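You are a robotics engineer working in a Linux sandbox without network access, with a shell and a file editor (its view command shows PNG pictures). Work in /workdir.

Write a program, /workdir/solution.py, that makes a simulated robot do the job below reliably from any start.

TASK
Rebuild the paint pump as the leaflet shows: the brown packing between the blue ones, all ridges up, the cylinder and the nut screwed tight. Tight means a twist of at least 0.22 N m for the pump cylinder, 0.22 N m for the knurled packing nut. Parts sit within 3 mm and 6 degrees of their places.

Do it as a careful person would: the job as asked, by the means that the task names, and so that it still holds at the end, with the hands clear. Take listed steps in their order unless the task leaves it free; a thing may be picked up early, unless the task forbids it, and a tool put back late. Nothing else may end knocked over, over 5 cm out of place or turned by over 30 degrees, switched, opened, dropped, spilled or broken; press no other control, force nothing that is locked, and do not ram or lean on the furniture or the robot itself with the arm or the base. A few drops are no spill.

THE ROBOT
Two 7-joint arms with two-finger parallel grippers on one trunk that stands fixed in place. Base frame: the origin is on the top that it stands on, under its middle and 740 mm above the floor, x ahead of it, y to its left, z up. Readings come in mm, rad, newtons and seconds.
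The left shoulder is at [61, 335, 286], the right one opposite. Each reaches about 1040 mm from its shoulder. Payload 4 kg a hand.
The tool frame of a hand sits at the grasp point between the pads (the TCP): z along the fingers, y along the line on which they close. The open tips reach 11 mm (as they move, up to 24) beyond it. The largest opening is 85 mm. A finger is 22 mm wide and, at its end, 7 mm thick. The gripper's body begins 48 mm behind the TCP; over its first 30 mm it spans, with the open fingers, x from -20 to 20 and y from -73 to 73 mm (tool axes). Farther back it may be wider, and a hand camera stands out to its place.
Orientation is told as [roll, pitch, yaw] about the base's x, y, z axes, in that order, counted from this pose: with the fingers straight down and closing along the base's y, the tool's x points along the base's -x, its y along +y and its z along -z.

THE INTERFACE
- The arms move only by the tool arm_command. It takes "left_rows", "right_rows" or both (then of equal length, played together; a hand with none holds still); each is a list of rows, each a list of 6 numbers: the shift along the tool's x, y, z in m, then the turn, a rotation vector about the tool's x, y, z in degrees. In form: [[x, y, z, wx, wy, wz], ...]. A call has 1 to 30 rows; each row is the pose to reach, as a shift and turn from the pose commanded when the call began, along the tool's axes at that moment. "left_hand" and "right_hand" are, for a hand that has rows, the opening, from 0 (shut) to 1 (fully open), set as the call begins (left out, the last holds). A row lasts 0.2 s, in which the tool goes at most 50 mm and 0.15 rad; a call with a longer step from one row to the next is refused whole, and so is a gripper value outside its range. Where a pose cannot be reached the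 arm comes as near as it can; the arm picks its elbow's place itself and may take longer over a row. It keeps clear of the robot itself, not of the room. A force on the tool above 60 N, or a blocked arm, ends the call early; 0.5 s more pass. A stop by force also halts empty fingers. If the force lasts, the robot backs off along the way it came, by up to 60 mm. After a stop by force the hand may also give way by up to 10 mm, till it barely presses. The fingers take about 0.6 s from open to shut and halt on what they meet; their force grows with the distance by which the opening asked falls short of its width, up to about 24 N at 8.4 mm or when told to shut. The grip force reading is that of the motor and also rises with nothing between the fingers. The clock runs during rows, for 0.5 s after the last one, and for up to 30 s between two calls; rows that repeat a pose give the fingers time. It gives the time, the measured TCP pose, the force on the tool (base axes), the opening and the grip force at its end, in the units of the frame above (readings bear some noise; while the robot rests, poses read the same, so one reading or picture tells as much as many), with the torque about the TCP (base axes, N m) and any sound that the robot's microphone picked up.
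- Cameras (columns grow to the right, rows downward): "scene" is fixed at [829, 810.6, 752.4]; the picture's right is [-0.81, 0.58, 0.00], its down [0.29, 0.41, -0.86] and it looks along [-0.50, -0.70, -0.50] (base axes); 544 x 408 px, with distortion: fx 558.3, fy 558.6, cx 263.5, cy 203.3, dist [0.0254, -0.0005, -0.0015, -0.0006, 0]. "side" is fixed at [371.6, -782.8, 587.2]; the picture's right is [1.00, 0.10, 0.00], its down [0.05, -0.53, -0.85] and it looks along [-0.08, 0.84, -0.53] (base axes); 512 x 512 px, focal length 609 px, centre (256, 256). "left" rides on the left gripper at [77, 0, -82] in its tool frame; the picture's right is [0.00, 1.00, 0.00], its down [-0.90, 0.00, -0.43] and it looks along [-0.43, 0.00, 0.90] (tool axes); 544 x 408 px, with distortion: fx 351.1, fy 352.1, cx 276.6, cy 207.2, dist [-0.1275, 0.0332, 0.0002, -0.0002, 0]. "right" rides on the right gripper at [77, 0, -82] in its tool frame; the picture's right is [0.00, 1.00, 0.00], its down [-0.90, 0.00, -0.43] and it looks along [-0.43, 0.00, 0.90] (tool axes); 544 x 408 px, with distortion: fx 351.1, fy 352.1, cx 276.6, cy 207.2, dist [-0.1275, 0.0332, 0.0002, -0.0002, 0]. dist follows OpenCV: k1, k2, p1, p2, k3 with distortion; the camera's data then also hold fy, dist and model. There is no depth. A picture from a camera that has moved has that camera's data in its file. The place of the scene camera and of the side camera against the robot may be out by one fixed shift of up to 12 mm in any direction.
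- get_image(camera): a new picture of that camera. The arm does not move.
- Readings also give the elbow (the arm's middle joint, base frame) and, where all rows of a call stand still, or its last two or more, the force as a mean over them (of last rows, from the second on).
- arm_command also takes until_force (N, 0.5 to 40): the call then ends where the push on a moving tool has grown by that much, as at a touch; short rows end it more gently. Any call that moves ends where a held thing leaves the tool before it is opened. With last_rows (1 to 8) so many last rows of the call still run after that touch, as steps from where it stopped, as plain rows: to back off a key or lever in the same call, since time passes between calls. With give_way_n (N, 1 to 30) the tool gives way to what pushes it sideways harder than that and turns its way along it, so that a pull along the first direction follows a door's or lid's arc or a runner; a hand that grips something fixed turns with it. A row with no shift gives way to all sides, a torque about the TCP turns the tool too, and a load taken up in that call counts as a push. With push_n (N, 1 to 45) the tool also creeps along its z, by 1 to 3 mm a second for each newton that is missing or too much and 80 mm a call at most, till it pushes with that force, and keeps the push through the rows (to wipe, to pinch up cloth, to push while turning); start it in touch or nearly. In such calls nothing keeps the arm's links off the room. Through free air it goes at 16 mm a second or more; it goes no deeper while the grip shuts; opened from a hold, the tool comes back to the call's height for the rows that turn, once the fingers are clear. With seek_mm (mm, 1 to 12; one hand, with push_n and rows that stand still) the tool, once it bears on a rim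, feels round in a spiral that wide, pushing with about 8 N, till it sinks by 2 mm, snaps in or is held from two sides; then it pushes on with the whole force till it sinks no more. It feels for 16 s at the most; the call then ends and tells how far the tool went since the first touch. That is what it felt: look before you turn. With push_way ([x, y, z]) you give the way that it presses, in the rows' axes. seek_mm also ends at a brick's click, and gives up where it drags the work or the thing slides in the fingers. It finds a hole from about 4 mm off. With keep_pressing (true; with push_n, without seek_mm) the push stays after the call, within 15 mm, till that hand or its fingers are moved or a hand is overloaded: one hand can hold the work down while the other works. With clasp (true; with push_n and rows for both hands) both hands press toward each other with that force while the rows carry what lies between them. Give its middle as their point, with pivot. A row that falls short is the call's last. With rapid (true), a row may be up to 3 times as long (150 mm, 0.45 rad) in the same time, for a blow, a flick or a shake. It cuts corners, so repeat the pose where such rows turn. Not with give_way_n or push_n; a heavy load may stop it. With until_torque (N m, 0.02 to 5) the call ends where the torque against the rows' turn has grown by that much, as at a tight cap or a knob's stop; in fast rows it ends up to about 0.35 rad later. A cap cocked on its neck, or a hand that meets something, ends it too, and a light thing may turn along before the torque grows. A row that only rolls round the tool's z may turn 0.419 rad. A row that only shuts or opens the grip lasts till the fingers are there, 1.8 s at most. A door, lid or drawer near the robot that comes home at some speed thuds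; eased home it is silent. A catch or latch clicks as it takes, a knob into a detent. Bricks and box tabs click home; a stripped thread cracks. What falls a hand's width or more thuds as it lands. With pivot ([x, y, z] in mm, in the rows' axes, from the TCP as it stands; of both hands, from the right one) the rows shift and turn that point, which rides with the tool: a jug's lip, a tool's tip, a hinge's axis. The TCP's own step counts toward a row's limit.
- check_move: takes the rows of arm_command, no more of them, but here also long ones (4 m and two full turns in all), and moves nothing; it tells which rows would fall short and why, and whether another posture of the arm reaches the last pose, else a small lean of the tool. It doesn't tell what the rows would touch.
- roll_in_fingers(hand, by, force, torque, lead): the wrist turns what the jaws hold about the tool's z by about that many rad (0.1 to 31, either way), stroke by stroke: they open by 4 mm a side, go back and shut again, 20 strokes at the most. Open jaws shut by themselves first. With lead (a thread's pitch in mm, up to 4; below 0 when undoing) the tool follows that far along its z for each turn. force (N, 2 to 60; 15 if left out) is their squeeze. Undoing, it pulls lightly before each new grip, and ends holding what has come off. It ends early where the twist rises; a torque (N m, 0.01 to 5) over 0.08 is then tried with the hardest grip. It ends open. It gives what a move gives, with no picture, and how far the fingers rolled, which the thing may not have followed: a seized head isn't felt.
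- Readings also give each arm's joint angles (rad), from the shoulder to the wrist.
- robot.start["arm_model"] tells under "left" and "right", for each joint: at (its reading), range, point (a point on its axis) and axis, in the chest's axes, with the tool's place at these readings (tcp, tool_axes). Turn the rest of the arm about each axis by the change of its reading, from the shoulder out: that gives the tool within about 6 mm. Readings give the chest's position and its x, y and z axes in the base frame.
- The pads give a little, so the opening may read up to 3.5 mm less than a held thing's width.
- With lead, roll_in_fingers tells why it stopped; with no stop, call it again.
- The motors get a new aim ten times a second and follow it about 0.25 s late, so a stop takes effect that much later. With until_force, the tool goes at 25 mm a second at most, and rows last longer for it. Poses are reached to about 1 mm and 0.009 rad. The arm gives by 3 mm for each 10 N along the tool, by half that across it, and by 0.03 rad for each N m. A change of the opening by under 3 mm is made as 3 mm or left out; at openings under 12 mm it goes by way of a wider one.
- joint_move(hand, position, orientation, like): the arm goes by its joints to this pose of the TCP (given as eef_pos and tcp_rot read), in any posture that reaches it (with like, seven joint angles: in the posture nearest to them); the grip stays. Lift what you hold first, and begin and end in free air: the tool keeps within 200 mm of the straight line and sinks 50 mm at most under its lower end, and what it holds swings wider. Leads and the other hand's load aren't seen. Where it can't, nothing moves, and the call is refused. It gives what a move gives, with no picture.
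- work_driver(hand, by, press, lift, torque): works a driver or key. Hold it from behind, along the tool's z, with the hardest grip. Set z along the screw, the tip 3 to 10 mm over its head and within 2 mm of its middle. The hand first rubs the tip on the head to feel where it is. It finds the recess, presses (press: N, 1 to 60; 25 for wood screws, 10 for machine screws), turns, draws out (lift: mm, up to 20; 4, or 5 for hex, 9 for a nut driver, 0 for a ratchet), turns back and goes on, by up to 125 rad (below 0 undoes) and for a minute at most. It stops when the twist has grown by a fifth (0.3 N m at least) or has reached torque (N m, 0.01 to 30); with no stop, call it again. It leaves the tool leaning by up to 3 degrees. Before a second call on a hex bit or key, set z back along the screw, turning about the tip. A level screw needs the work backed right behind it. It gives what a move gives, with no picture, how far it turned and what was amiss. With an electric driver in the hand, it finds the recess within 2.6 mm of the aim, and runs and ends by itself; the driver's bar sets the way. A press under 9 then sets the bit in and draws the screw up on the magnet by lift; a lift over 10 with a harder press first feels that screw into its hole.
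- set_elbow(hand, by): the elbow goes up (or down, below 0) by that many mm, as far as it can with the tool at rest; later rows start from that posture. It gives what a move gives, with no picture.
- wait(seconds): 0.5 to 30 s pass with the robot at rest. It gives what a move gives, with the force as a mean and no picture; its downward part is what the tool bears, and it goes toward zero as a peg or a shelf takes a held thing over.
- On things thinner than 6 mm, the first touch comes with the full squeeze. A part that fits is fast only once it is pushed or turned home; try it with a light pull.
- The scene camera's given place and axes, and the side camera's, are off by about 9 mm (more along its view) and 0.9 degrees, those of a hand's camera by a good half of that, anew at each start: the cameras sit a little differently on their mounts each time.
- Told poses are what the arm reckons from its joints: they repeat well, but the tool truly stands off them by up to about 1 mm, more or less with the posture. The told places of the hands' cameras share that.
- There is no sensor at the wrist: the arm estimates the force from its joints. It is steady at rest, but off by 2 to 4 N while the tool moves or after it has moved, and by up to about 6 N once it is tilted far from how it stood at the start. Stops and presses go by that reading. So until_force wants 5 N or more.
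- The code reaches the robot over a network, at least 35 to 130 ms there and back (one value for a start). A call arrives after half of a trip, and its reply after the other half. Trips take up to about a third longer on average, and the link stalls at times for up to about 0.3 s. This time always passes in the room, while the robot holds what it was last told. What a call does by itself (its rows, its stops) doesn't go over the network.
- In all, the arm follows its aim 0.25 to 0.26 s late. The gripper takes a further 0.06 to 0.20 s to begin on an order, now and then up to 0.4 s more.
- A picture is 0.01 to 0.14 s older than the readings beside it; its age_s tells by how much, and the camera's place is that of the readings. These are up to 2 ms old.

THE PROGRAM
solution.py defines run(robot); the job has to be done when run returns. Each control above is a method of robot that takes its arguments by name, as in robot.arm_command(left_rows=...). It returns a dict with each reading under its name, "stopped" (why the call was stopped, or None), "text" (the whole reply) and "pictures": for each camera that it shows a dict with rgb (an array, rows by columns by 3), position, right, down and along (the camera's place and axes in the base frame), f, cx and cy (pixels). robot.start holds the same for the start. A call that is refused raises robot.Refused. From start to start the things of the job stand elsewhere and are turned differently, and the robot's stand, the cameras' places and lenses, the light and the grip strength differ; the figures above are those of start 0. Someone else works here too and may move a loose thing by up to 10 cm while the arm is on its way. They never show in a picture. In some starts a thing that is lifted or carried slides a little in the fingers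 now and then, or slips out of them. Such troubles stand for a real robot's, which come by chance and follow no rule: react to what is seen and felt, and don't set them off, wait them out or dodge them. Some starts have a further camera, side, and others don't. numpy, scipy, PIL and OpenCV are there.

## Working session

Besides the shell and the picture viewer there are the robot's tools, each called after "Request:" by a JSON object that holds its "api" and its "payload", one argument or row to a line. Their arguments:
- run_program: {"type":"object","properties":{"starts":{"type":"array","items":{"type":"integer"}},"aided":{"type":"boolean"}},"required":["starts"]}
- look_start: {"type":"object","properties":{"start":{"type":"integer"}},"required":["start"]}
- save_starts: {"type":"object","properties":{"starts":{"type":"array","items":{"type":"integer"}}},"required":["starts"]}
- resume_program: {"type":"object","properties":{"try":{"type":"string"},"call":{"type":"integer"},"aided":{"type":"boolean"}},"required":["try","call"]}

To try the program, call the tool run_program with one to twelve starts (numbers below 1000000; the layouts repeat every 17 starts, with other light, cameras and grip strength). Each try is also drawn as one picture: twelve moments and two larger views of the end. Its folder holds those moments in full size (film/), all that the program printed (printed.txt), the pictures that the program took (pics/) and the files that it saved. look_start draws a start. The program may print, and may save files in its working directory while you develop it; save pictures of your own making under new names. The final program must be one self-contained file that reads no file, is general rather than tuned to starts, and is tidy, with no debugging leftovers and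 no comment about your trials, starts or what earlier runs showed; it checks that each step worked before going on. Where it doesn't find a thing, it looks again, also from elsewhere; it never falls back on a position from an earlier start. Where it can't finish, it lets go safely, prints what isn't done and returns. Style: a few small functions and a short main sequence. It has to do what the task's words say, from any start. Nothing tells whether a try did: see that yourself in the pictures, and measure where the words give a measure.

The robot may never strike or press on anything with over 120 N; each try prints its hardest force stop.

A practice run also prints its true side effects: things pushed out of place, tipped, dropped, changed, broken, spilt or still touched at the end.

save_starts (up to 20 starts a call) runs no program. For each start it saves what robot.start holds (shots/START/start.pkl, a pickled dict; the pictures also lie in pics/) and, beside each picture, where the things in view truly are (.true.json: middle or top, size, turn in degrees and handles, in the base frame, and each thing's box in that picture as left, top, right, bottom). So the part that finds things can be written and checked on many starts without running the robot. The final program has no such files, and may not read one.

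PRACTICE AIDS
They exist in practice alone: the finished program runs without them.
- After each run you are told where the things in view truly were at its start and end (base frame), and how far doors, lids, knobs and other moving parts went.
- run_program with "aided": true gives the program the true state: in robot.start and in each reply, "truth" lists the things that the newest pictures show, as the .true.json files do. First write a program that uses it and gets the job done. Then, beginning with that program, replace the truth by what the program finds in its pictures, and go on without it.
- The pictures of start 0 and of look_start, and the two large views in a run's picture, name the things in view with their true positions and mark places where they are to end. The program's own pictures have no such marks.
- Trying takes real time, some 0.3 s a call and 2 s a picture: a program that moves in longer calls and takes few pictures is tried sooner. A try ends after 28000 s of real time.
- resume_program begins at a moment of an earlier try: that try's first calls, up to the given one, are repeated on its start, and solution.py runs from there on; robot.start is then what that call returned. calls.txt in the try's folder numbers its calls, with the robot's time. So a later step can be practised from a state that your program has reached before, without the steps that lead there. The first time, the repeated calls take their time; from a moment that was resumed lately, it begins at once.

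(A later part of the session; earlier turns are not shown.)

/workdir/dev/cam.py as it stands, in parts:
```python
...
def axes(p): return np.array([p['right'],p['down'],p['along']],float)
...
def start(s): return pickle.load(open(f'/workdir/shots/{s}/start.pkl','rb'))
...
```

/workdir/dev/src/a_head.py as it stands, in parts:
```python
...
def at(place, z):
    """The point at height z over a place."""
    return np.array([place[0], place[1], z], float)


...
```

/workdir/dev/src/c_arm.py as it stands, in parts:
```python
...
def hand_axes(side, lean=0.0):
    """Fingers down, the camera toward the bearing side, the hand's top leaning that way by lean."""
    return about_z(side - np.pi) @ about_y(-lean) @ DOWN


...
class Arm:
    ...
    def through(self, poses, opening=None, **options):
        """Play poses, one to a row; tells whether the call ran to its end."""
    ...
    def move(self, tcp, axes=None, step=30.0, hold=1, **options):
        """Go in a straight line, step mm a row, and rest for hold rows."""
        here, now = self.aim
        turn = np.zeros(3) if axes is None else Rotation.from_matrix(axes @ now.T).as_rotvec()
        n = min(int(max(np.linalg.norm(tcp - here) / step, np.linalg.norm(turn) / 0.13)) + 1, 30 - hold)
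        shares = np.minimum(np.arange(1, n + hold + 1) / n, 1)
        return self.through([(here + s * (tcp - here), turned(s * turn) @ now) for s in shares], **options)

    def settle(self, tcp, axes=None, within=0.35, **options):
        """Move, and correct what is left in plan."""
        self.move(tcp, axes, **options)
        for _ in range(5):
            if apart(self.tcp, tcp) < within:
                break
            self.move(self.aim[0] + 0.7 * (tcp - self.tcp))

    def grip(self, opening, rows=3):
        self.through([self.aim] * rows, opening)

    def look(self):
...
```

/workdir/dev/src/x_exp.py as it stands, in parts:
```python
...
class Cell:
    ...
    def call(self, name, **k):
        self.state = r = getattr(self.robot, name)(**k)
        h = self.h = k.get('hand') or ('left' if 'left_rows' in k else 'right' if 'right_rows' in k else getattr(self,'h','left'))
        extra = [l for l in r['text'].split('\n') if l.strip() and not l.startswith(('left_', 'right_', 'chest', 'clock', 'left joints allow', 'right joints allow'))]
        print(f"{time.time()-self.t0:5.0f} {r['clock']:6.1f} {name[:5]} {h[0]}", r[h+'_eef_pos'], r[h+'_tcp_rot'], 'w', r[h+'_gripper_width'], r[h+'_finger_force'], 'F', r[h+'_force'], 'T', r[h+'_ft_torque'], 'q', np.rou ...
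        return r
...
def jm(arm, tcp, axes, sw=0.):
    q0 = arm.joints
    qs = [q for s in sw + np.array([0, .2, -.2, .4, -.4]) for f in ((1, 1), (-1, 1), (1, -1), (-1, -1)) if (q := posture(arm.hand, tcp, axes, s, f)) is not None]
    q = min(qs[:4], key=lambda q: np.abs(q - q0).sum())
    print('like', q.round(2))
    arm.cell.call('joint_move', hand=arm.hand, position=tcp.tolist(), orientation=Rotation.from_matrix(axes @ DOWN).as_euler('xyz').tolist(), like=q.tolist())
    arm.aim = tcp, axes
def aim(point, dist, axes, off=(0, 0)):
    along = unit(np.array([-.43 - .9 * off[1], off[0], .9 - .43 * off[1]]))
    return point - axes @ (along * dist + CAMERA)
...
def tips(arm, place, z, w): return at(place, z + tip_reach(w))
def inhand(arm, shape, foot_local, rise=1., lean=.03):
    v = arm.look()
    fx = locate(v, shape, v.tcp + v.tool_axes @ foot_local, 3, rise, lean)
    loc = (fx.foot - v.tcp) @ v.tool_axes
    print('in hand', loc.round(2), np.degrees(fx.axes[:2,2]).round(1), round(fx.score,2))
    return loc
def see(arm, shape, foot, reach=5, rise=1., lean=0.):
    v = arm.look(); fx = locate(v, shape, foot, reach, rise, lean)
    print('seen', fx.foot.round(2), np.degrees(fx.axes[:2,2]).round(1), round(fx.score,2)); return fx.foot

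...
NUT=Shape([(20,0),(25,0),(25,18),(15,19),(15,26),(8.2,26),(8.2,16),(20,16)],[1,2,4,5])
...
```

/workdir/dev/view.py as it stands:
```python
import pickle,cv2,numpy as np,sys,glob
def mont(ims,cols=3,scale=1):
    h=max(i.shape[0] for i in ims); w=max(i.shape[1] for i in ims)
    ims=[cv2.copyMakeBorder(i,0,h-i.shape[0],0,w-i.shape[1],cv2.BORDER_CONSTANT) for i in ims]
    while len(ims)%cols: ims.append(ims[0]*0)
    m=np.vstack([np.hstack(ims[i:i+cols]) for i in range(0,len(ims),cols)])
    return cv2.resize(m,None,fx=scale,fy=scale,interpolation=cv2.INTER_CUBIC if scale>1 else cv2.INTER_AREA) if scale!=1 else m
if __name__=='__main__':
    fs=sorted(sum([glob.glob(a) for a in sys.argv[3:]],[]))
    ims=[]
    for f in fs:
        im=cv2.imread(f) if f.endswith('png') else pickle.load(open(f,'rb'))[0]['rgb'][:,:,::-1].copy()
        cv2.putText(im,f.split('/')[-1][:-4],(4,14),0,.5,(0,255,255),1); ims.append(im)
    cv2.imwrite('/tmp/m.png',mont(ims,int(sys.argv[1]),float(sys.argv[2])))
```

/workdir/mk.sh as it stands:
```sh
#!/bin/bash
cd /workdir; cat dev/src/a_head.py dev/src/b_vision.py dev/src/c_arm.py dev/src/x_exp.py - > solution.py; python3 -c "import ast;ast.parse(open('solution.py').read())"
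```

View /tmp/m.png

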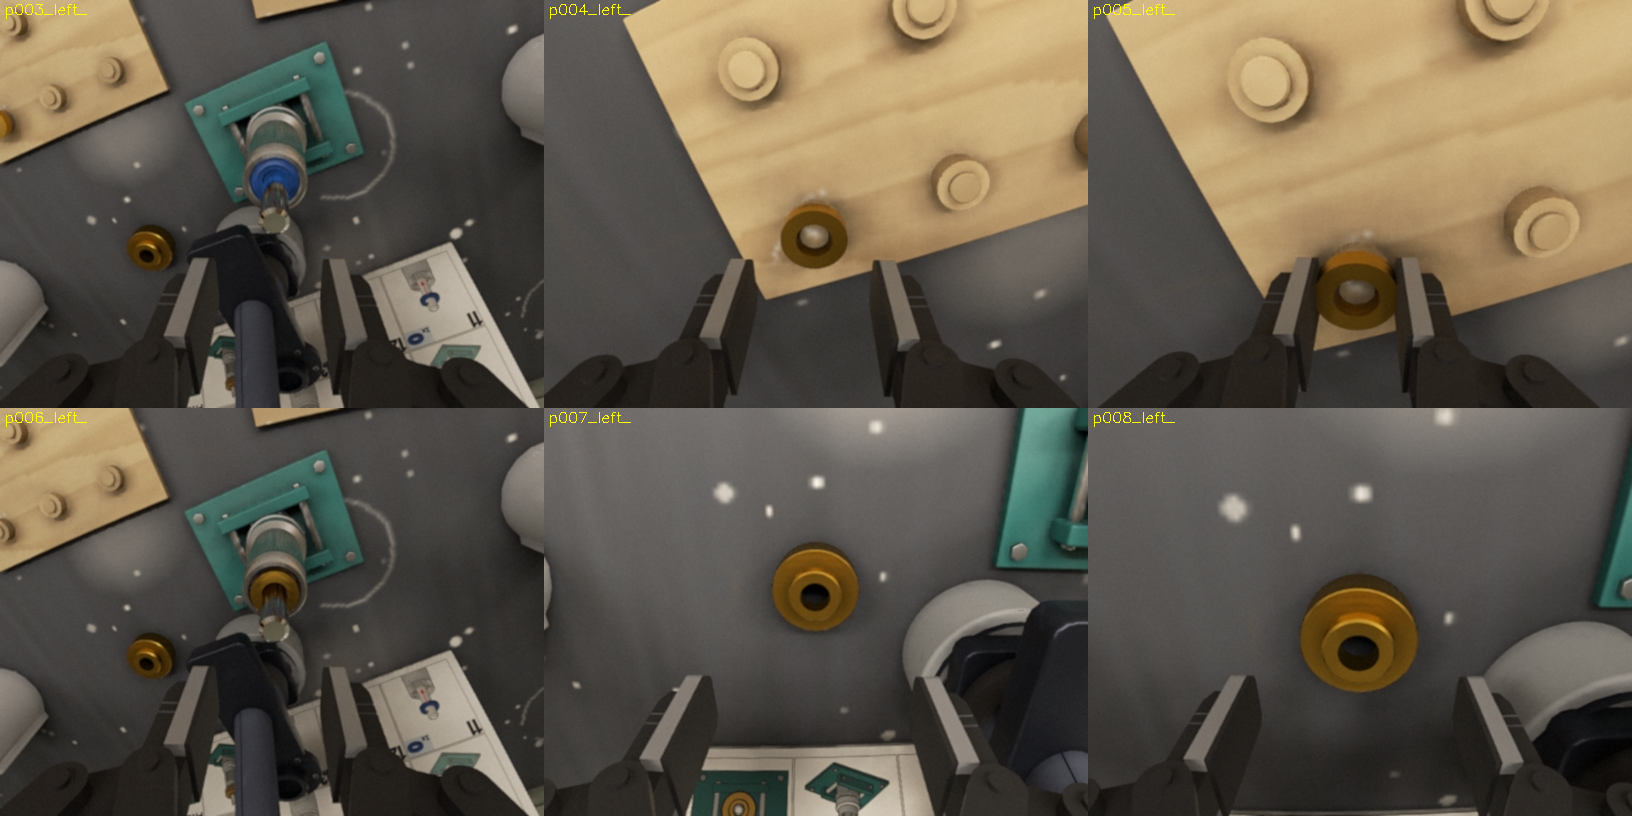

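```bash
cd /workdir && tail -n 3 runs/019_start0/calls.txt && ./mk.sh <<'E'
def run(robot):
    c=Cell(robot); L,R=c.arms['left'],c.arms['right']
    L.mount=np.r_[2.91,-1.04,6.44,np.radians([-.1,-.21,-.23])]
    H=np.array([115.6,-69.4,0]); ax=hand_axes(0.)
    P=np.array([48,109.5,0.])
    L.move(tips(L,P,50,50),ax,opening=62)
    L.move(tips(L,P,5,50),ax,step=8,until_force=6)
    L.grip(0,4); L.look()
    loc=(P-L.tcp)@L.axes; print(loc)
    L.move(L.aim[0]+[0,0,12],step=4)
    L.move(at(P,260))
    inhand(L,NUT,loc,0,0)
    ax=hand_axes(-.4)
    jm(L,at(H,270),ax,0)
    L.look()
    L.settle(at(H,199)-ax@loc,within=.6); L.look()
    L.move(at(H,160)-ax@loc,step=4,until_force=6)
    L.move(at(H,130)-ax@loc,step=2,until_force=6); L.look()
    print('foot',L.tcp+L.axes@loc)
    for i in range(3):
        c.call('roll_in_fingers',hand='left',by=2.2,force=30,lead=2,torque=.3)
    L.look()
E
```

```text
411 557.6 s get_image
412 558.9 s arm_command
413 559.0 s get_image
```

Request:
{"api": "resume_program", "payload": {
  "try": "019_start0",
  "call": 413
}}

```text
start 0: the program ran to its end; ended at 587 s after 19 calls; force stops 0; side effects: pm rod is still touched; picture: runs/020_start0/film.png
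truly, at the start (base frame, mm): valve seat middle [306.0, -144.0, 22.0], turned 80.0 degrees; valve ball middle [294.0, -213.0, 26.0], turned 80.0 degrees; ball guide middle [282.0, -282.0, 21.0], turned 80.0 degrees; black seal middle [235.0, -157.0, 21.0], turned 80.0 degrees; piston rod middle [217.0, -245.0, 70.0], turned 80.0 degrees; green gland middle [302.0, 171.0, 22.0], turned 87.0 degrees; blue packing middle [224.0, 45.0, 21.0], turned 87.0 degrees; brown packing middle [298.0, 106.0, 21.0], turned 87.0 degrees; blue packing middle [228.0, 110.0, 21.0], turned 87.0 degrees; brass gland middle [232.0, 174.0, 23.0], turned 87.0 degrees; pump cylinder middle [-21.0, -145.0, 52.0], turned 69.0 degrees; knurled packing nut middle [48.0, 109.0, 13.0], turned 65.0 degrees; packing board middle [263.0, 108.0, 11.0], turned 87.0 degrees; valve parts board middle [260.0, -207.0, 15.0], turned 80.0 degrees
truly, at the end (base frame, mm): black seal middle [115.0, -70.0, 40.0], turned 80.0 degrees; piston rod middle [115.0, -70.0, 133.0], turned 81.0 degrees; blue packing middle [115.0, -70.0, 141.0], turned 88.0 degrees; brass gland middle [115.0, -71.0, 146.0], turned 80.0 degrees; pump cylinder middle [115.0, -70.0, 94.0], turned -117.0 degrees; knurled packing nut middle [48.0, 108.0, 13.0], turned 65.0 degrees; valve parts board middle [259.0, -207.0, 15.0], turned 80.0 degrees; packing board middle [263.0, 108.0, 11.0], turned 87.0 degrees; leaflet middle [-181.0, 3.0, 133.0], turned 92.0 degrees
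246572 -1.6999178  49.80279411]
   20  566.8 arm_c l [48.2, 107.9, 54.9] [-0.004, 0.004, 3.14] w 0.0 20.0 F [-0.7, 0.1, -0.7] T [-0.04, 0.15, 0.19] q [-0.64, -1.1, -1.48, 2.52, -1.21, 1.24, -0.01] stopped in row 3 (left hand): the held thing left the tool; the commanded pose is now the measured one
   25  569.0 arm_c l [48.1, 109.7, 260.4] [-0.002, 0.005, 3.14] w 0.0 18.9 F [-0.3, 0.2, -0.2] T [-0.04, 0.3, 0.09] q [-0.33, -0.83, -0.9, 2.13, -0.62, 1.6, -0.4]
      picture 2 left
in hand [-7.06 -0.64 49.77] [-0. -0.] 0.08
like [-1.27 -0.3  -2.57  1.67 -0.17  1.22 -0.85]
   38  574.2 joint l [115.7, -69.6, 269.8] [-0.003, -0.002, 2.745] w 0.0 19.8 F [-0.3, 0.7, 0.5] T [-0.22, 0.03, 0.1] q [-1.33, -0.31, -2.56, 1.66, -0.18, 1.23, -0.8]
      picture 3 left
   42  575.3 arm_c l [115.7, -70.5, 248.8] [-0.005, -0.002, 2.745] w 0.0 19.3 F [0.7, 0.5, 0.6] T [-0.19, 0.33, 0.27] q [-1.33, -0.33, -2.55, 1.7, -0.2, 1.18, -0.78]
   44  576.3 arm_c l [115.1, -71.5, 248.9] [-0.003, -0.002, 2.745] w 0.0 19.4 F [1.1, 1.2, 1.4] T [-0.33, 0.32, 0.3] q [-1.33, -0.34, -2.56, 1.7, -0.2, 1.18, -0.78]
      picture 4 left
   54  579.0 arm_c l [115.5, -71.3, 217.8] [-0.003, -0.002, 2.745] w 0.0 19.5 F [-0.8, 0.7, 0.2] T [-0.22, 0.01, 0.25] q [-1.35, -0.37, -2.58, 1.76, -0.22, 1.08, -0.76] stopped in row 10 (left hand): the force on the tool changed by as much as was asked; the commanded pose now l
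   60  580.3 arm_c l [115.8, -71.5, 217.7] [-0.003, -0.002, 2.745] w 0.0 19.6 F [-1.2, 0.6, 0.4] T [-0.27, 0.03, 0.25] q [-1.35, -0.37, -2.57, 1.76, -0.22, 1.08, -0.76] stopped in row 3 (left hand): the force on the tool changed by as much as was asked; the commanded pose now li
      picture 5 left
foot [116.05125927 -69.6002866  167.90343428]
   71  582.5 roll_ l [115.8, -71.4, 217.7] [-0.003, -0.002, 2.745] w 0.0 20.0 F [-0.8, 0.7, 0.1] T [-0.27, 0.08, 0.25] q [-1.35, -0.37, -2.57, 1.76, -0.22, 1.08, -0.76] fingers rolled: 0.0 strokes: 0 stopped: the jaws are shut, and hold nothing
   80  584.6 roll_ l [115.8, -71.5, 217.7] [-0.003, -0.002, 2.745] w 0.0 19.6 F [-1.0, 0.7, 0.2] T [-0.26, 0.05, 0.23] q [-1.35, -0.37, -2.57, 1.76, -0.22, 1.08, -0.76] fingers rolled: 0.0 strokes: 0 stopped: the jaws are shut, and hold nothing
   90  586.7 roll_ l [115.8, -71.5, 217.7] [-0.003, -0.002, 2.745] w 0.0 19.5 F [-1.0, 0.5, -0.1] T [-0.25, 0.03, 0.25] q [-1.35, -0.37, -2.57, 1.76, -0.22, 1.08, -0.76] fingers rolled: 0.0 strokes: 0 stopped: the jaws are shut, and hold nothing
      picture 6 left
```

```bash
cd /workdir && python3 dev/view.py 3 1 'runs/020_start0/p00[1-3]*.pkl' && head -n 8 runs/020_start0/printed.txt | cut -c1-350
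```

```text
    2  560.0 arm_c l [48.9, 109.7, 70.0] [0.0, -0.002, 3.142] w 62.1 0.0 F [-1.4, -0.1, -0.4] T [-0.02, 0.08, 0.34] q [-1.08, -0.4, -2.44, 2.53, -0.72, 0.39, -0.72]
   10  563.7 arm_c l [48.2, 108.1, 48.6] [-0.004, 0.004, 3.142] w 62.1 0.0 F [-1.0, 0.3, -1.2] T [-0.08, 0.0, 0.15] q [-0.66, -1.11, -1.5, 2.53, -1.24, 1.24, 0.01] left hand out of reach, approached as far as the arm can: row 4 (row 4: joint 4 at its end (1 is at the should
   16  565.7 arm_c l [48.3, 107.7, 49.8] [-0.002, 0.002, 3.14] w 0.0 14.7 F [-1.6, 0.3, 5.9] T [0.06, 0.02, 0.15] q [-0.66, -1.11, -1.49, 2.53, -1.23, 1.24, 0.01]
      picture 1 left
[-0.40246572 -1.6999178  49.80279411]
   20  566.8 arm_c l [48.2, 107.9, 54.9] [-0.004, 0.004, 3.14] w 0.0 20.0 F [-0.7, 0.1, -0.7] T [-0.04, 0.15, 0.19] q [-0.64, -1.1, -1.48, 2.52, -1.21, 1.24, -0.01] stopped in row 3 (left hand): the held thing left the tool; the commanded pose is now the measured one
   25  569.0 arm_c l [48.1, 109.7, 260.4] [-0.002, 0.005, 3.14] w 0.0 18.9 F [-0.3, 0.2, -0.2] T [-0.04, 0.3, 0.09] q [-0.33, -0.83, -0.9, 2.13, -0.62, 1.6, -0.4]
      picture 2 left
```

View /tmp/m.png

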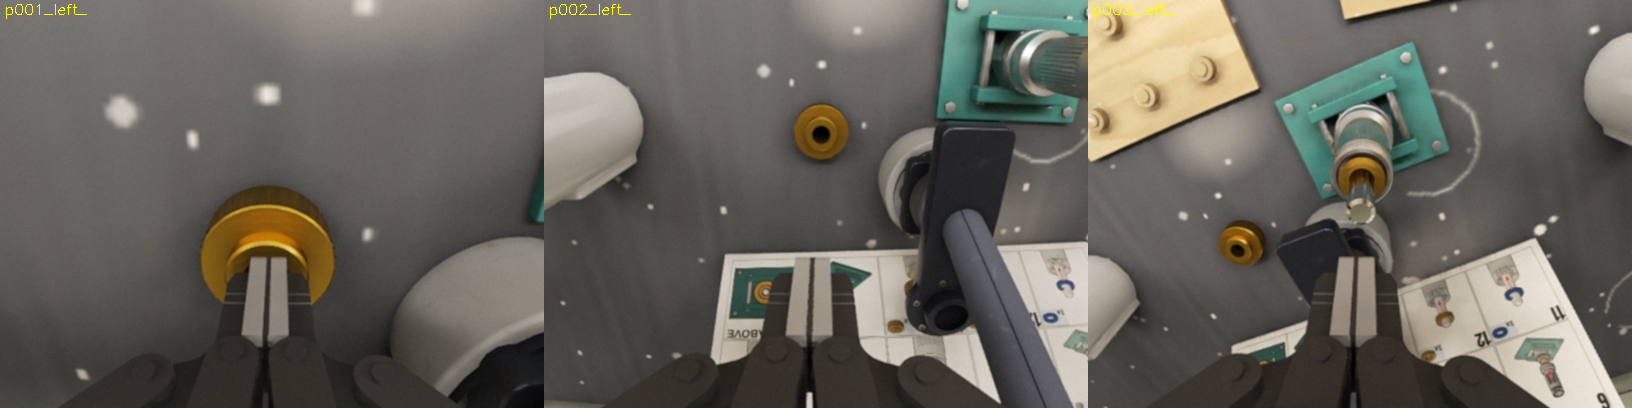

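```bash
cd /workdir && ./mk.sh <<'E'
def run(robot):
    c=Cell(robot); L,R=c.arms['left'],c.arms['right']
    H=np.array([115.2,-70,0]); 
    L.move(at(L.aim[0],260))
    jm(L,at((420,330),300),hand_axes(0),0)
    L=R; ax=hand_axes(.6)
    P=np.array([48,109,0.])
    jm(L,at((150,110),300),ax,.3)
    L.move(at(P,200),opening=62)
    L.move(tips(L,P,50,50),ax); see(L,NUT,P,15,rise=0)
    L.move(tips(L,P,5,50),ax,step=8,until_force=6)
    L.grip(0,4); L.look()
    loc=(P-L.tcp)@L.axes; print(loc); loc[1]=0
    L.move(L.aim[0]+[0,0,12],step=4)
    L.move(at(P,260))
    L.move(at(H,260),step=45)
    L.look()
    L.settle(at(H,199)-ax@loc,within=.6); L.look()
    L.move(at(H,160)-ax@loc,step=4,until_force=6)
    L.move(at(H,130)-ax@loc,step=2,until_force=6); L.look()
    print('foot',L.tcp+L.axes@loc)
    for i in range(3):
        c.call('roll_in_fingers',hand='right',by=2.2,force=30,lead=2,torque=.3)
    L.look()
E
```

```text
(no output)
```

Request:
{"api": "resume_program", "payload": {
  "try": "019_start0",
  "call": 413
}}

```text
start 0: the program ran to its end; ended at 647 s after 22 calls; force stops 0; side effects: none; picture: runs/021_start0/film.png
truly, at the start (base frame, mm): valve seat middle [306.0, -144.0, 22.0], turned 80.0 degrees; valve ball middle [294.0, -213.0, 26.0], turned 80.0 degrees; ball guide middle [282.0, -282.0, 21.0], turned 80.0 degrees; black seal middle [235.0, -157.0, 21.0], turned 80.0 degrees; piston rod middle [217.0, -245.0, 70.0], turned 80.0 degrees; green gland middle [302.0, 171.0, 22.0], turned 87.0 degrees; blue packing middle [224.0, 45.0, 21.0], turned 87.0 degrees; brown packing middle [298.0, 106.0, 21.0], turned 87.0 degrees; blue packing middle [228.0, 110.0, 21.0], turned 87.0 degrees; brass gland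 middle [232.0, 174.0, 23.0], turned 87.0 degrees; pump cylinder middle [-21.0, -145.0, 52.0], turned 69.0 degrees; knurled packing nut middle [48.0, 109.0, 13.0], turned 65.0 degrees; packing board middle [263.0, 108.0, 11.0], turned 87.0 degrees; valve parts board middle [260.0, -207.0, 15.0], turned 80.0 degrees
truly, at the end (base frame, mm): piston rod middle [115.0, -70.0, 133.0], turned 81.0 degrees; pump cylinder middle [115.0, -70.0, 94.0], turned -117.0 degrees; knurled packing nut middle [115.0, -70.0, 154.0], turned 46.0 degrees; valve parts board middle [259.0, -207.0, 15.0], turned 80.0 degrees; packing board middle [263.0, 108.0, 11.0], turned 87.0 degrees; leaflet middle [-181.0, 3.0, 133.0], turned 92.0 degrees
1.17, 0.5, -0.63, 1.68, 0.33, 1.08, -1.3]
   23  577.6 arm_c r [47.6, 108.1, 69.9] [0.002, -0.002, -2.538] w 62.1 0.0 F [0.0, 0.6, -0.9] T [-0.14, 0.25, -0.13] q [1.26, 0.69, -0.49, 1.84, 0.47, 0.73, -1.42]
      picture 1 right
seen [ 48.08 109.91  -0.  ] [-0. -0.] 0.48
   28  580.4 arm_c r [48.1, 108.9, 25.5] [0.002, -0.002, -2.538] w 62.1 0.1 F [-1.0, 1.0, -1.4] T [-0.29, -0.04, 0.12] q [1.31, 0.77, -0.43, 1.87, 0.52, 0.62, -1.46]
   31  582.0 arm_c r [48.1, 109.0, 25.6] [0.002, -0.002, -2.538] w 50.0 24.1 F [-0.9, 1.1, -1.2] T [-0.22, -0.1, 0.06] q [1.31, 0.77, -0.43, 1.87, 0.52, 0.62, -1.46]
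      picture 2 right
[-0.03113004 -0.10796048 25.59994874]
   37  583.7 arm_c r [48.0, 109.2, 37.7] [0.002, -0.002, -2.538] w 50.0 23.3 F [0.2, 0.9, -2.6] T [-0.04, 0.22, -0.19] q [1.3, 0.75, -0.44, 1.86, 0.5, 0.65, -1.44]
   42  586.1 arm_c r [48.3, 109.0, 259.7] [0.002, -0.002, -2.538] w 50.0 23.6 F [1.2, -0.6, -3.0] T [0.05, 0.45, 0.04] q [1.16, 0.43, -0.64, 1.56, 0.26, 1.24, -1.24]
   45  587.9 arm_c r [115.3, -70.1, 260.0] [0.002, -0.002, -2.538] w 50.0 24.3 F [0.4, 0.6, -2.6] T [0.05, 0.33, -0.04] q [0.74, -0.03, -0.59, 2.05, -0.02, 1.12, -0.72]
      picture 3 right
   49  589.2 arm_c r [115.1, -70.3, 225.1] [0.002, 0.0, -2.538] w 50.0 23.8 F [0.6, -0.1, -3.0] T [-0.01, 0.03, 0.18] q [0.76, 0.03, -0.6, 2.13, 0.02, 0.99, -0.77]
      picture 4 right
   58  592.1 arm_c r [115.2, -70.4, 185.8] [0.002, -0.002, -2.538] w 50.0 23.9 F [1.9, 0.7, -3.0] T [-0.18, 0.47, -0.01] q [0.79, 0.11, -0.61, 2.21, 0.09, 0.84, -0.85]
   67  594.8 arm_c r [115.0, -69.7, 168.0] [0.002, -0.002, -2.538] w 50.0 23.6 F [2.1, 1.0, -3.3] T [-0.04, 0.24, 0.2] q [0.82, 0.16, -0.6, 2.24, 0.13, 0.78, -0.9] stopped in row 11 (right hand): the force on the tool changed by as much as was asked; the commanded pose now 
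      picture 5 right
foot [114.96127903 -69.78888362 142.40021592]
  120  611.8 roll_ r [114.9, -69.8, 167.9] [0.0, -0.004, -2.648] w 74.8 0.1 F [-0.1, 0.0, -0.4] T [0.03, 0.08, -0.09] q [0.83, 0.15, -0.58, 2.24, 0.12, 0.78, -1.0] fingers rolled: 2.199 strokes: 3
  173  629.1 roll_ r [115.1, -70.0, 167.4] [0.0, -0.005, -2.752] w 74.8 0.1 F [0.1, -0.4, -1.4] T [-0.05, -0.03, -0.04] q [0.85, 0.15, -0.56, 2.24, 0.11, 0.77, -1.09] fingers rolled: 2.199 strokes: 3
  225  646.4 roll_ r [115.4, -69.9, 166.4] [-0.006, -0.009, -2.859] w 74.8 0.1 F [0.1, 0.2, -1.3] T [0.16, 0.21, -0.06] q [0.87, 0.15, -0.53, 2.25, 0.1, 0.76, -1.18] fingers rolled: 2.199 strokes: 3
      picture 6 right
```

```bash
cd /workdir && tail -n 2 runs/021_start0/calls.txt && ./mk.sh <<'E'
def run(robot):
    c=Cell(robot); L=c.arms['right']
    H=np.array([115.2,-70,0]); z=166.
    side=.6
    L.move(at(H,z),hand_axes(side),opening=62)
    for i in range(8):
        L.through([(at(H,z),hand_axes(side))]*1+[(at(H,z),hand_axes(side+a)) for a in np.linspace(0,1.4,5)[1:]]+[(at(H,z),hand_axes(side+1.4))],62) if i==0 else \
        L.through([(at(H,z),hand_axes(side-1.))]*1+[(at(H,z),hand_axes(side+a)) for a in np.linspace(-1,1.4,7)[1:]]+[(at(H,z),hand_axes(side+1.4))],62)
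        L.through([(at(H,z),hand_axes(side+1.4))]*2+[(at(H,z),hand_axes(side+a)) for a in np.linspace(1.4,-1,7)[1:]]+[(at(H,z),hand_axes(side-1))]*2,0)
        z-=.5
        r=robot.get_image(camera='right'); print([ (t['name'],t['centre'],t['yaw']) for t in r['truth']['things'] if 'nut' in t['name'] or 'cyl' in t['name']] if isinstance(r.get('truth'),dict) else [ (t['name'],t['centre'],t['yaw']) for t in r['truth'] if 'nut' in t['name'] or 'cyl' in t['name']])
E
```

```text
434 646.4 s roll_in_fingers
435 646.5 s get_image
```

Request:
{"api": "resume_program", "payload": {
  "try": "021_start0",
  "call": 434,
  "aided": true
}}

```text
start 0: the program ran to its end; ended at 707 s after 25 calls; force stops 0; side effects: pm nut is still touched; picture: runs/022_start0/film.png
truly, at the start (base frame, mm): valve seat middle [306.0, -144.0, 22.0], turned 80.0 degrees; valve ball middle [294.0, -213.0, 26.0], turned 80.0 degrees; ball guide middle [282.0, -282.0, 21.0], turned 80.0 degrees; black seal middle [235.0, -157.0, 21.0], turned 80.0 degrees; piston rod middle [217.0, -245.0, 70.0], turned 80.0 degrees; green gland middle [302.0, 171.0, 22.0], turned 87.0 degrees; blue packing middle [224.0, 45.0, 21.0], turned 87.0 degrees; brown packing middle [298.0, 106.0, 21.0], turned 87.0 degrees; blue packing middle [228.0, 110.0, 21.0], turned 87.0 degrees; brass gland middle [232.0, 174.0, 23.0], turned 87.0 degrees; pump cylinder middle [-21.0, -145.0, 52.0], turned 69.0 degrees; knurled packing nut middle [48.0, 109.0, 13.0], turned 65.0 degrees; packing board middle [263.0, 108.0, 11.0], turned 87.0 degrees; valve parts board middle [260.0, -207.0, 15.0], turned 80.0 degrees
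truly, at the end (base frame, mm): piston rod middle [115.0, -70.0, 133.0], turned 77.0 degrees; pump cylinder middle [115.0, -70.0, 94.0], turned -121.0 degrees; knurled packing nut middle [115.0, -70.0, 150.0], turned 39.0 degrees; valve parts board middle [259.0, -207.0, 15.0], turned 80.0 degrees; packing board middle [263.0, 108.0, 11.0], turned 87.0 degrees; leaflet middle [-181.0, 3.0, 133.0], turned 92.0 degrees
.13, 0.28, 0.02] q [0.28, 0.56, -1.5, 2.24, 0.7, 0.99, -0.2]
   67  668.2 arm_c r [114.9, -69.7, 164.1] [0.002, -0.002, 2.738] w 48.5 23.3 F [-1.8, 2.1, -1.5] T [-0.07, 0.33, 0.07] q [1.12, 0.13, -0.26, 2.26, 0.05, 0.75, -1.82]
[('pump cylinder', [115.0, -70.0, 94.0], -117.0), ('knurled packing nut', [115.0, -70.0, 151.0], -8.0)]
   75  671.5 arm_c r [114.9, -70.1, 165.0] [0.002, 0.0, -1.14] w 62.1 0.1 F [-0.1, 0.7, -1.1] T [-0.08, 0.16, -0.18] q [0.28, 0.55, -1.49, 2.24, 0.68, 0.97, -0.18]
   96  675.9 arm_c r [115.1, -69.7, 163.9] [0.002, -0.001, 2.745] w 50.0 23.6 F [1.3, 1.8, -0.4] T [-0.04, 0.2, 0.02] q [1.12, 0.14, -0.26, 2.26, 0.05, 0.75, -1.81]
[('pump cylinder', [115.0, -70.0, 94.0], -117.0), ('knurled packing nut', [115.0, -70.0, 151.0], -145.0)]
  105  679.7 arm_c r [115.2, -69.6, 164.6] [0.001, 0.0, -1.141] w 62.4 0.1 F [0.5, 0.9, -1.2] T [0.01, 0.26, -0.05] q [0.28, 0.58, -1.51, 2.24, 0.71, 0.99, -0.21]
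  125  684.0 arm_c r [115.3, -70.0, 163.5] [0.002, 0.0, 2.747] w 48.5 21.5 F [-0.4, -0.3, -1.8] T [0.26, 0.16, 0.18] q [1.09, 0.14, -0.3, 2.26, 0.06, 0.75, -1.82]
[('pump cylinder', [115.0, -70.0, 94.0], -117.0), ('knurled packing nut', [115.0, -70.0, 150.0], 82.0)]
  134  687.9 arm_c r [115.3, -69.9, 164.5] [0.0, 0.002, -1.138] w 62.1 0.1 F [0.8, 0.4, -1.2] T [-0.04, 0.38, -0.09] q [0.28, 0.65, -1.58, 2.24, 0.77, 1.05, -0.3]
  152  692.2 arm_c r [115.0, -70.0, 163.5] [0.001, -0.002, 2.744] w 49.6 23.3 F [0.9, -0.1, -1.0] T [0.07, 0.34, -0.05] q [1.04, 0.14, -0.35, 2.26, 0.07, 0.75, -1.84]
[('pump cylinder', [115.0, -70.0, 94.0], -120.0), ('knurled packing nut', [115.0, -70.0, 150.0], 43.0)]
  160  695.5 arm_c r [115.1, -69.6, 164.1] [0.0, 0.003, -1.136] w 62.4 0.2 F [0.7, 0.9, -0.5] T [-0.26, 0.33, -0.14] q [0.28, 0.63, -1.56, 2.24, 0.75, 1.03, -0.27]
  176  699.2 arm_c r [115.3, -69.8, 163.6] [0.002, 0.002, 2.751] w 50.0 24.2 F [-0.2, 0.1, -0.1] T [-0.12, 0.04, 0.02] q [1.12, 0.14, -0.27, 2.26, 0.05, 0.75, -1.81]
[('pump cylinder', [115.0, -70.0, 94.0], -121.0), ('knurled packing nut', [115.0, -70.0, 150.0], 40.0)]
  185  702.3 arm_c r [115.1, -69.5, 163.3] [-0.002, 0.0, -1.135] w 62.4 0.1 F [0.0, -0.2, -1.8] T [-0.04, 0.26, -0.14] q [0.28, 0.61, -1.54, 2.24, 0.74, 1.02, -0.25]
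  204  706.6 arm_c r [114.8, -69.8, 163.2] [0.0, 0.007, 2.747] w 50.0 23.4 F [-0.2, -1.0, -1.3] T [-0.23, 0.21, -0.2] q [1.12, 0.14, -0.28, 2.26, 0.06, 0.75, -1.83]
[('pump cylinder', [115.0, -70.0, 94.0], -121.0), ('knurled packing nut', [115.0, -70.0, 150.0], 39.0)]
```

```bash
cd /workdir && cut -c1-200 runs/022_start0/printed.txt
```

```text
    2  647.8 arm_c r [115.0, -70.0, 166.3] [-0.002, 0.003, -2.539] w 62.7 0.0 F [0.0, -0.5, -1.0] T [-0.05, 0.17, 0.0] q [0.84, 0.15, -0.58, 2.25, 0.13, 0.76, -0.9]
    5  649.8 arm_c r [115.6, -69.9, 166.4] [0.0, 0.002, -1.138] w 62.7 0.1 F [0.1, 0.7, -1.0] T [0.04, 0.13, -0.02] q [0.28, 0.48, -1.43, 2.24, 0.61, 0.93, -0.08]
   21  654.0 arm_c r [115.2, -69.9, 165.6] [0.0, -0.002, 2.746] w 49.1 23.7 F [0.5, 0.9, -2.1] T [0.13, 0.08, -0.14] q [1.23, 0.12, -0.13, 2.26, 0.02, 0.76, -1.78]
[('pump cylinder', [115.0, -70.0, 94.0], -117.0), ('knurled packing nut', [115.0, -70.0, 153.0], -92.0)]
   29  657.4 arm_c r [114.9, -69.8, 167.4] [0.004, 0.002, -1.14] w 62.1 0.0 F [0.8, 0.7, -1.7] T [-0.09, 0.05, -0.05] q [0.27, 0.51, -1.46, 2.24, 0.64, 0.95, -0.13]
   41  660.8 arm_c r [115.2, -69.9, 166.3] [0.0, 0.003, 2.74] w 50.0 24.1 F [0.3, 1.1, -0.6] T [-0.04, 0.1, -0.06] q [1.17, 0.13, -0.21, 2.26, 0.04, 0.76, -1.81]
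[('pump cylinder', [115.0, -70.0, 94.0], -117.0), ('knurled packing nut', [115.0, -70.0, 152.0], 130.0)]
   49  664.7 arm_c r [115.2, -69.9, 165.2] [0.002, 0.0, -1.143] w 62.4 0.0 F [0.6, -0.5, -1.7] T [0.13, 0.28, 0.02] q [0.28, 0.56, -1.5, 2.24, 0.7, 0.99, -0.2]
   67  668.2 arm_c r [114.9, -69.7, 164.1] [0.002, -0.002, 2.738] w 48.5 23.3 F [-1.8, 2.1, -1.5] T [-0.07, 0.33, 0.07] q [1.12, 0.13, -0.26, 2.26, 0.05, 0.75, -1.82]
[('pump cylinder', [115.0, -70.0, 94.0], -117.0), ('knurled packing nut', [115.0, -70.0, 151.0], -8.0)]
   75  671.5 arm_c r [114.9, -70.1, 165.0] [0.002, 0.0, -1.14] w 62.1 0.1 F [-0.1, 0.7, -1.1] T [-0.08, 0.16, -0.18] q [0.28, 0.55, -1.49, 2.24, 0.68, 0.97, -0.18]
   96  675.9 arm_c r [115.1, -69.7, 163.9] [0.002, -0.001, 2.745] w 50.0 23.6 F [1.3, 1.8, -0.4] T [-0.04, 0.2, 0.02] q [1.12, 0.14, -0.26, 2.26, 0.05, 0.75, -1.81]
[('pump cylinder', [115.0, -70.0, 94.0], -117.0), ('knurled packing nut', [115.0, -70.0, 151.0], -145.0)]
  105  679.7 arm_c r [115.2, -69.6, 164.6] [0.001, 0.0, -1.141] w 62.4 0.1 F [0.5, 0.9, -1.2] T [0.01, 0.26, -0.05] q [0.28, 0.58, -1.51, 2.24, 0.71, 0.99, -0.21]
  125  684.0 arm_c r [115.3, -70.0, 163.5] [0.002, 0.0, 2.747] w 48.5 21.5 F [-0.4, -0.3, -1.8] T [0.26, 0.16, 0.18] q [1.09, 0.14, -0.3, 2.26, 0.06, 0.75, -1.82]
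[('pump cylinder', [115.0, -70.0, 94.0], -117.0), ('knurled packing nut', [115.0, -70.0, 150.0], 82.0)]
  134  687.9 arm_c r [115.3, -69.9, 164.5] [0.0, 0.002, -1.138] w 62.1 0.1 F [0.8, 0.4, -1.2] T [-0.04, 0.38, -0.09] q [0.28, 0.65, -1.58, 2.24, 0.77, 1.05, -0.3]
  152  692.2 arm_c r [115.0, -70.0, 163.5] [0.001, -0.002, 2.744] w 49.6 23.3 F [0.9, -0.1, -1.0] T [0.07, 0.34, -0.05] q [1.04, 0.14, -0.35, 2.26, 0.07, 0.75, -1.84]
[('pump cylinder', [115.0, -70.0, 94.0], -120.0), ('knurled packing nut', [115.0, -70.0, 150.0], 43.0)]
  160  695.5 arm_c r [115.1, -69.6, 164.1] [0.0, 0.003, -1.136] w 62.4 0.2 F [0.7, 0.9, -0.5] T [-0.26, 0.33, -0.14] q [0.28, 0.63, -1.56, 2.24, 0.75, 1.03, -0.27]
  176  699.2 arm_c r [115.3, -69.8, 163.6] [0.002, 0.002, 2.751] w 50.0 24.2 F [-0.2, 0.1, -0.1] T [-0.12, 0.04, 0.02] q [1.12, 0.14, -0.27, 2.26, 0.05, 0.75, -1.81]
[('pump cylinder', [115.0, -70.0, 94.0], -121.0), ('knurled packing nut', [115.0, -70.0, 150.0], 40.0)]
  185  702.3 arm_c r [115.1, -69.5, 163.3] [-0.002, 0.0, -1.135] w 62.4 0.1 F [0.0, -0.2, -1.8] T [-0.04, 0.26, -0.14] q [0.28, 0.61, -1.54, 2.24, 0.74, 1.02, -0.25]
  204  706.6 arm_c r [114.8, -69.8, 163.2] [0.0, 0.007, 2.747] w 50.0 23.4 F [-0.2, -1.0, -1.3] T [-0.23, 0.21, -0.2] q [1.12, 0.14, -0.28, 2.26, 0.06, 0.75, -1.83]
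[('pump cylinder', [115.0, -70.0, 94.0], -121.0), ('knurled packing nut', [115.0, -70.0, 150.0], 39.0)]
```

View /workdir/runs/022_start0/film.png

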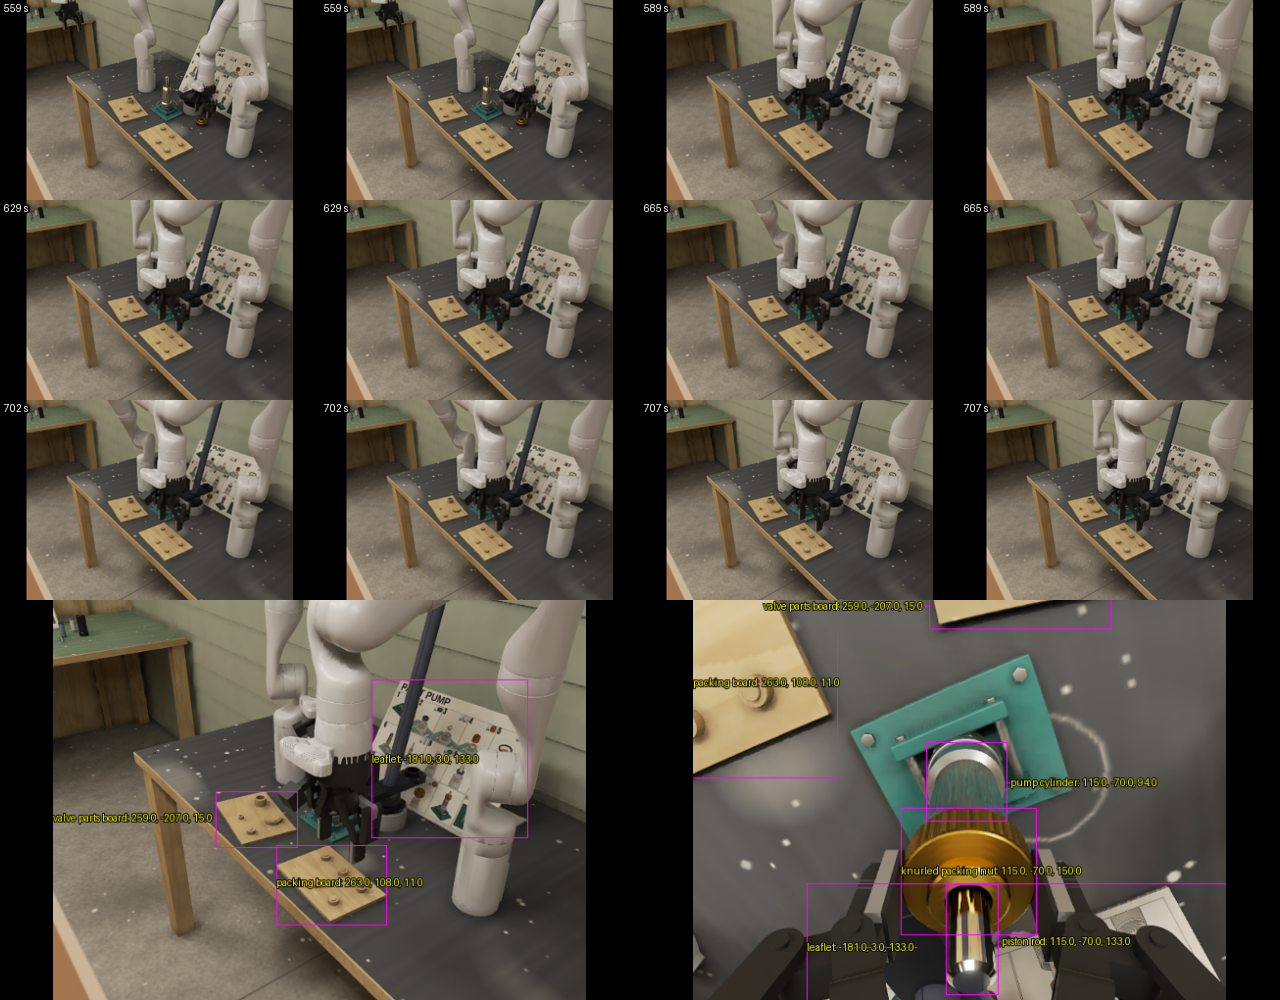

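```bash
cd /workdir && cat > solution.py <<'E'
import time, os
def run(robot):
    t=time.time(); c=time.process_time()
    for i in range(4):
        robot.arm_command(left_rows=[[0,0,-0.002*(i%2*2-1),0,0,0]]*15)
    print('from',round(t%10000,1),'to',round(time.time()%10000,1), os.cpu_count(), list(robot.start['pictures']))
E
```

```text
(no output)
```

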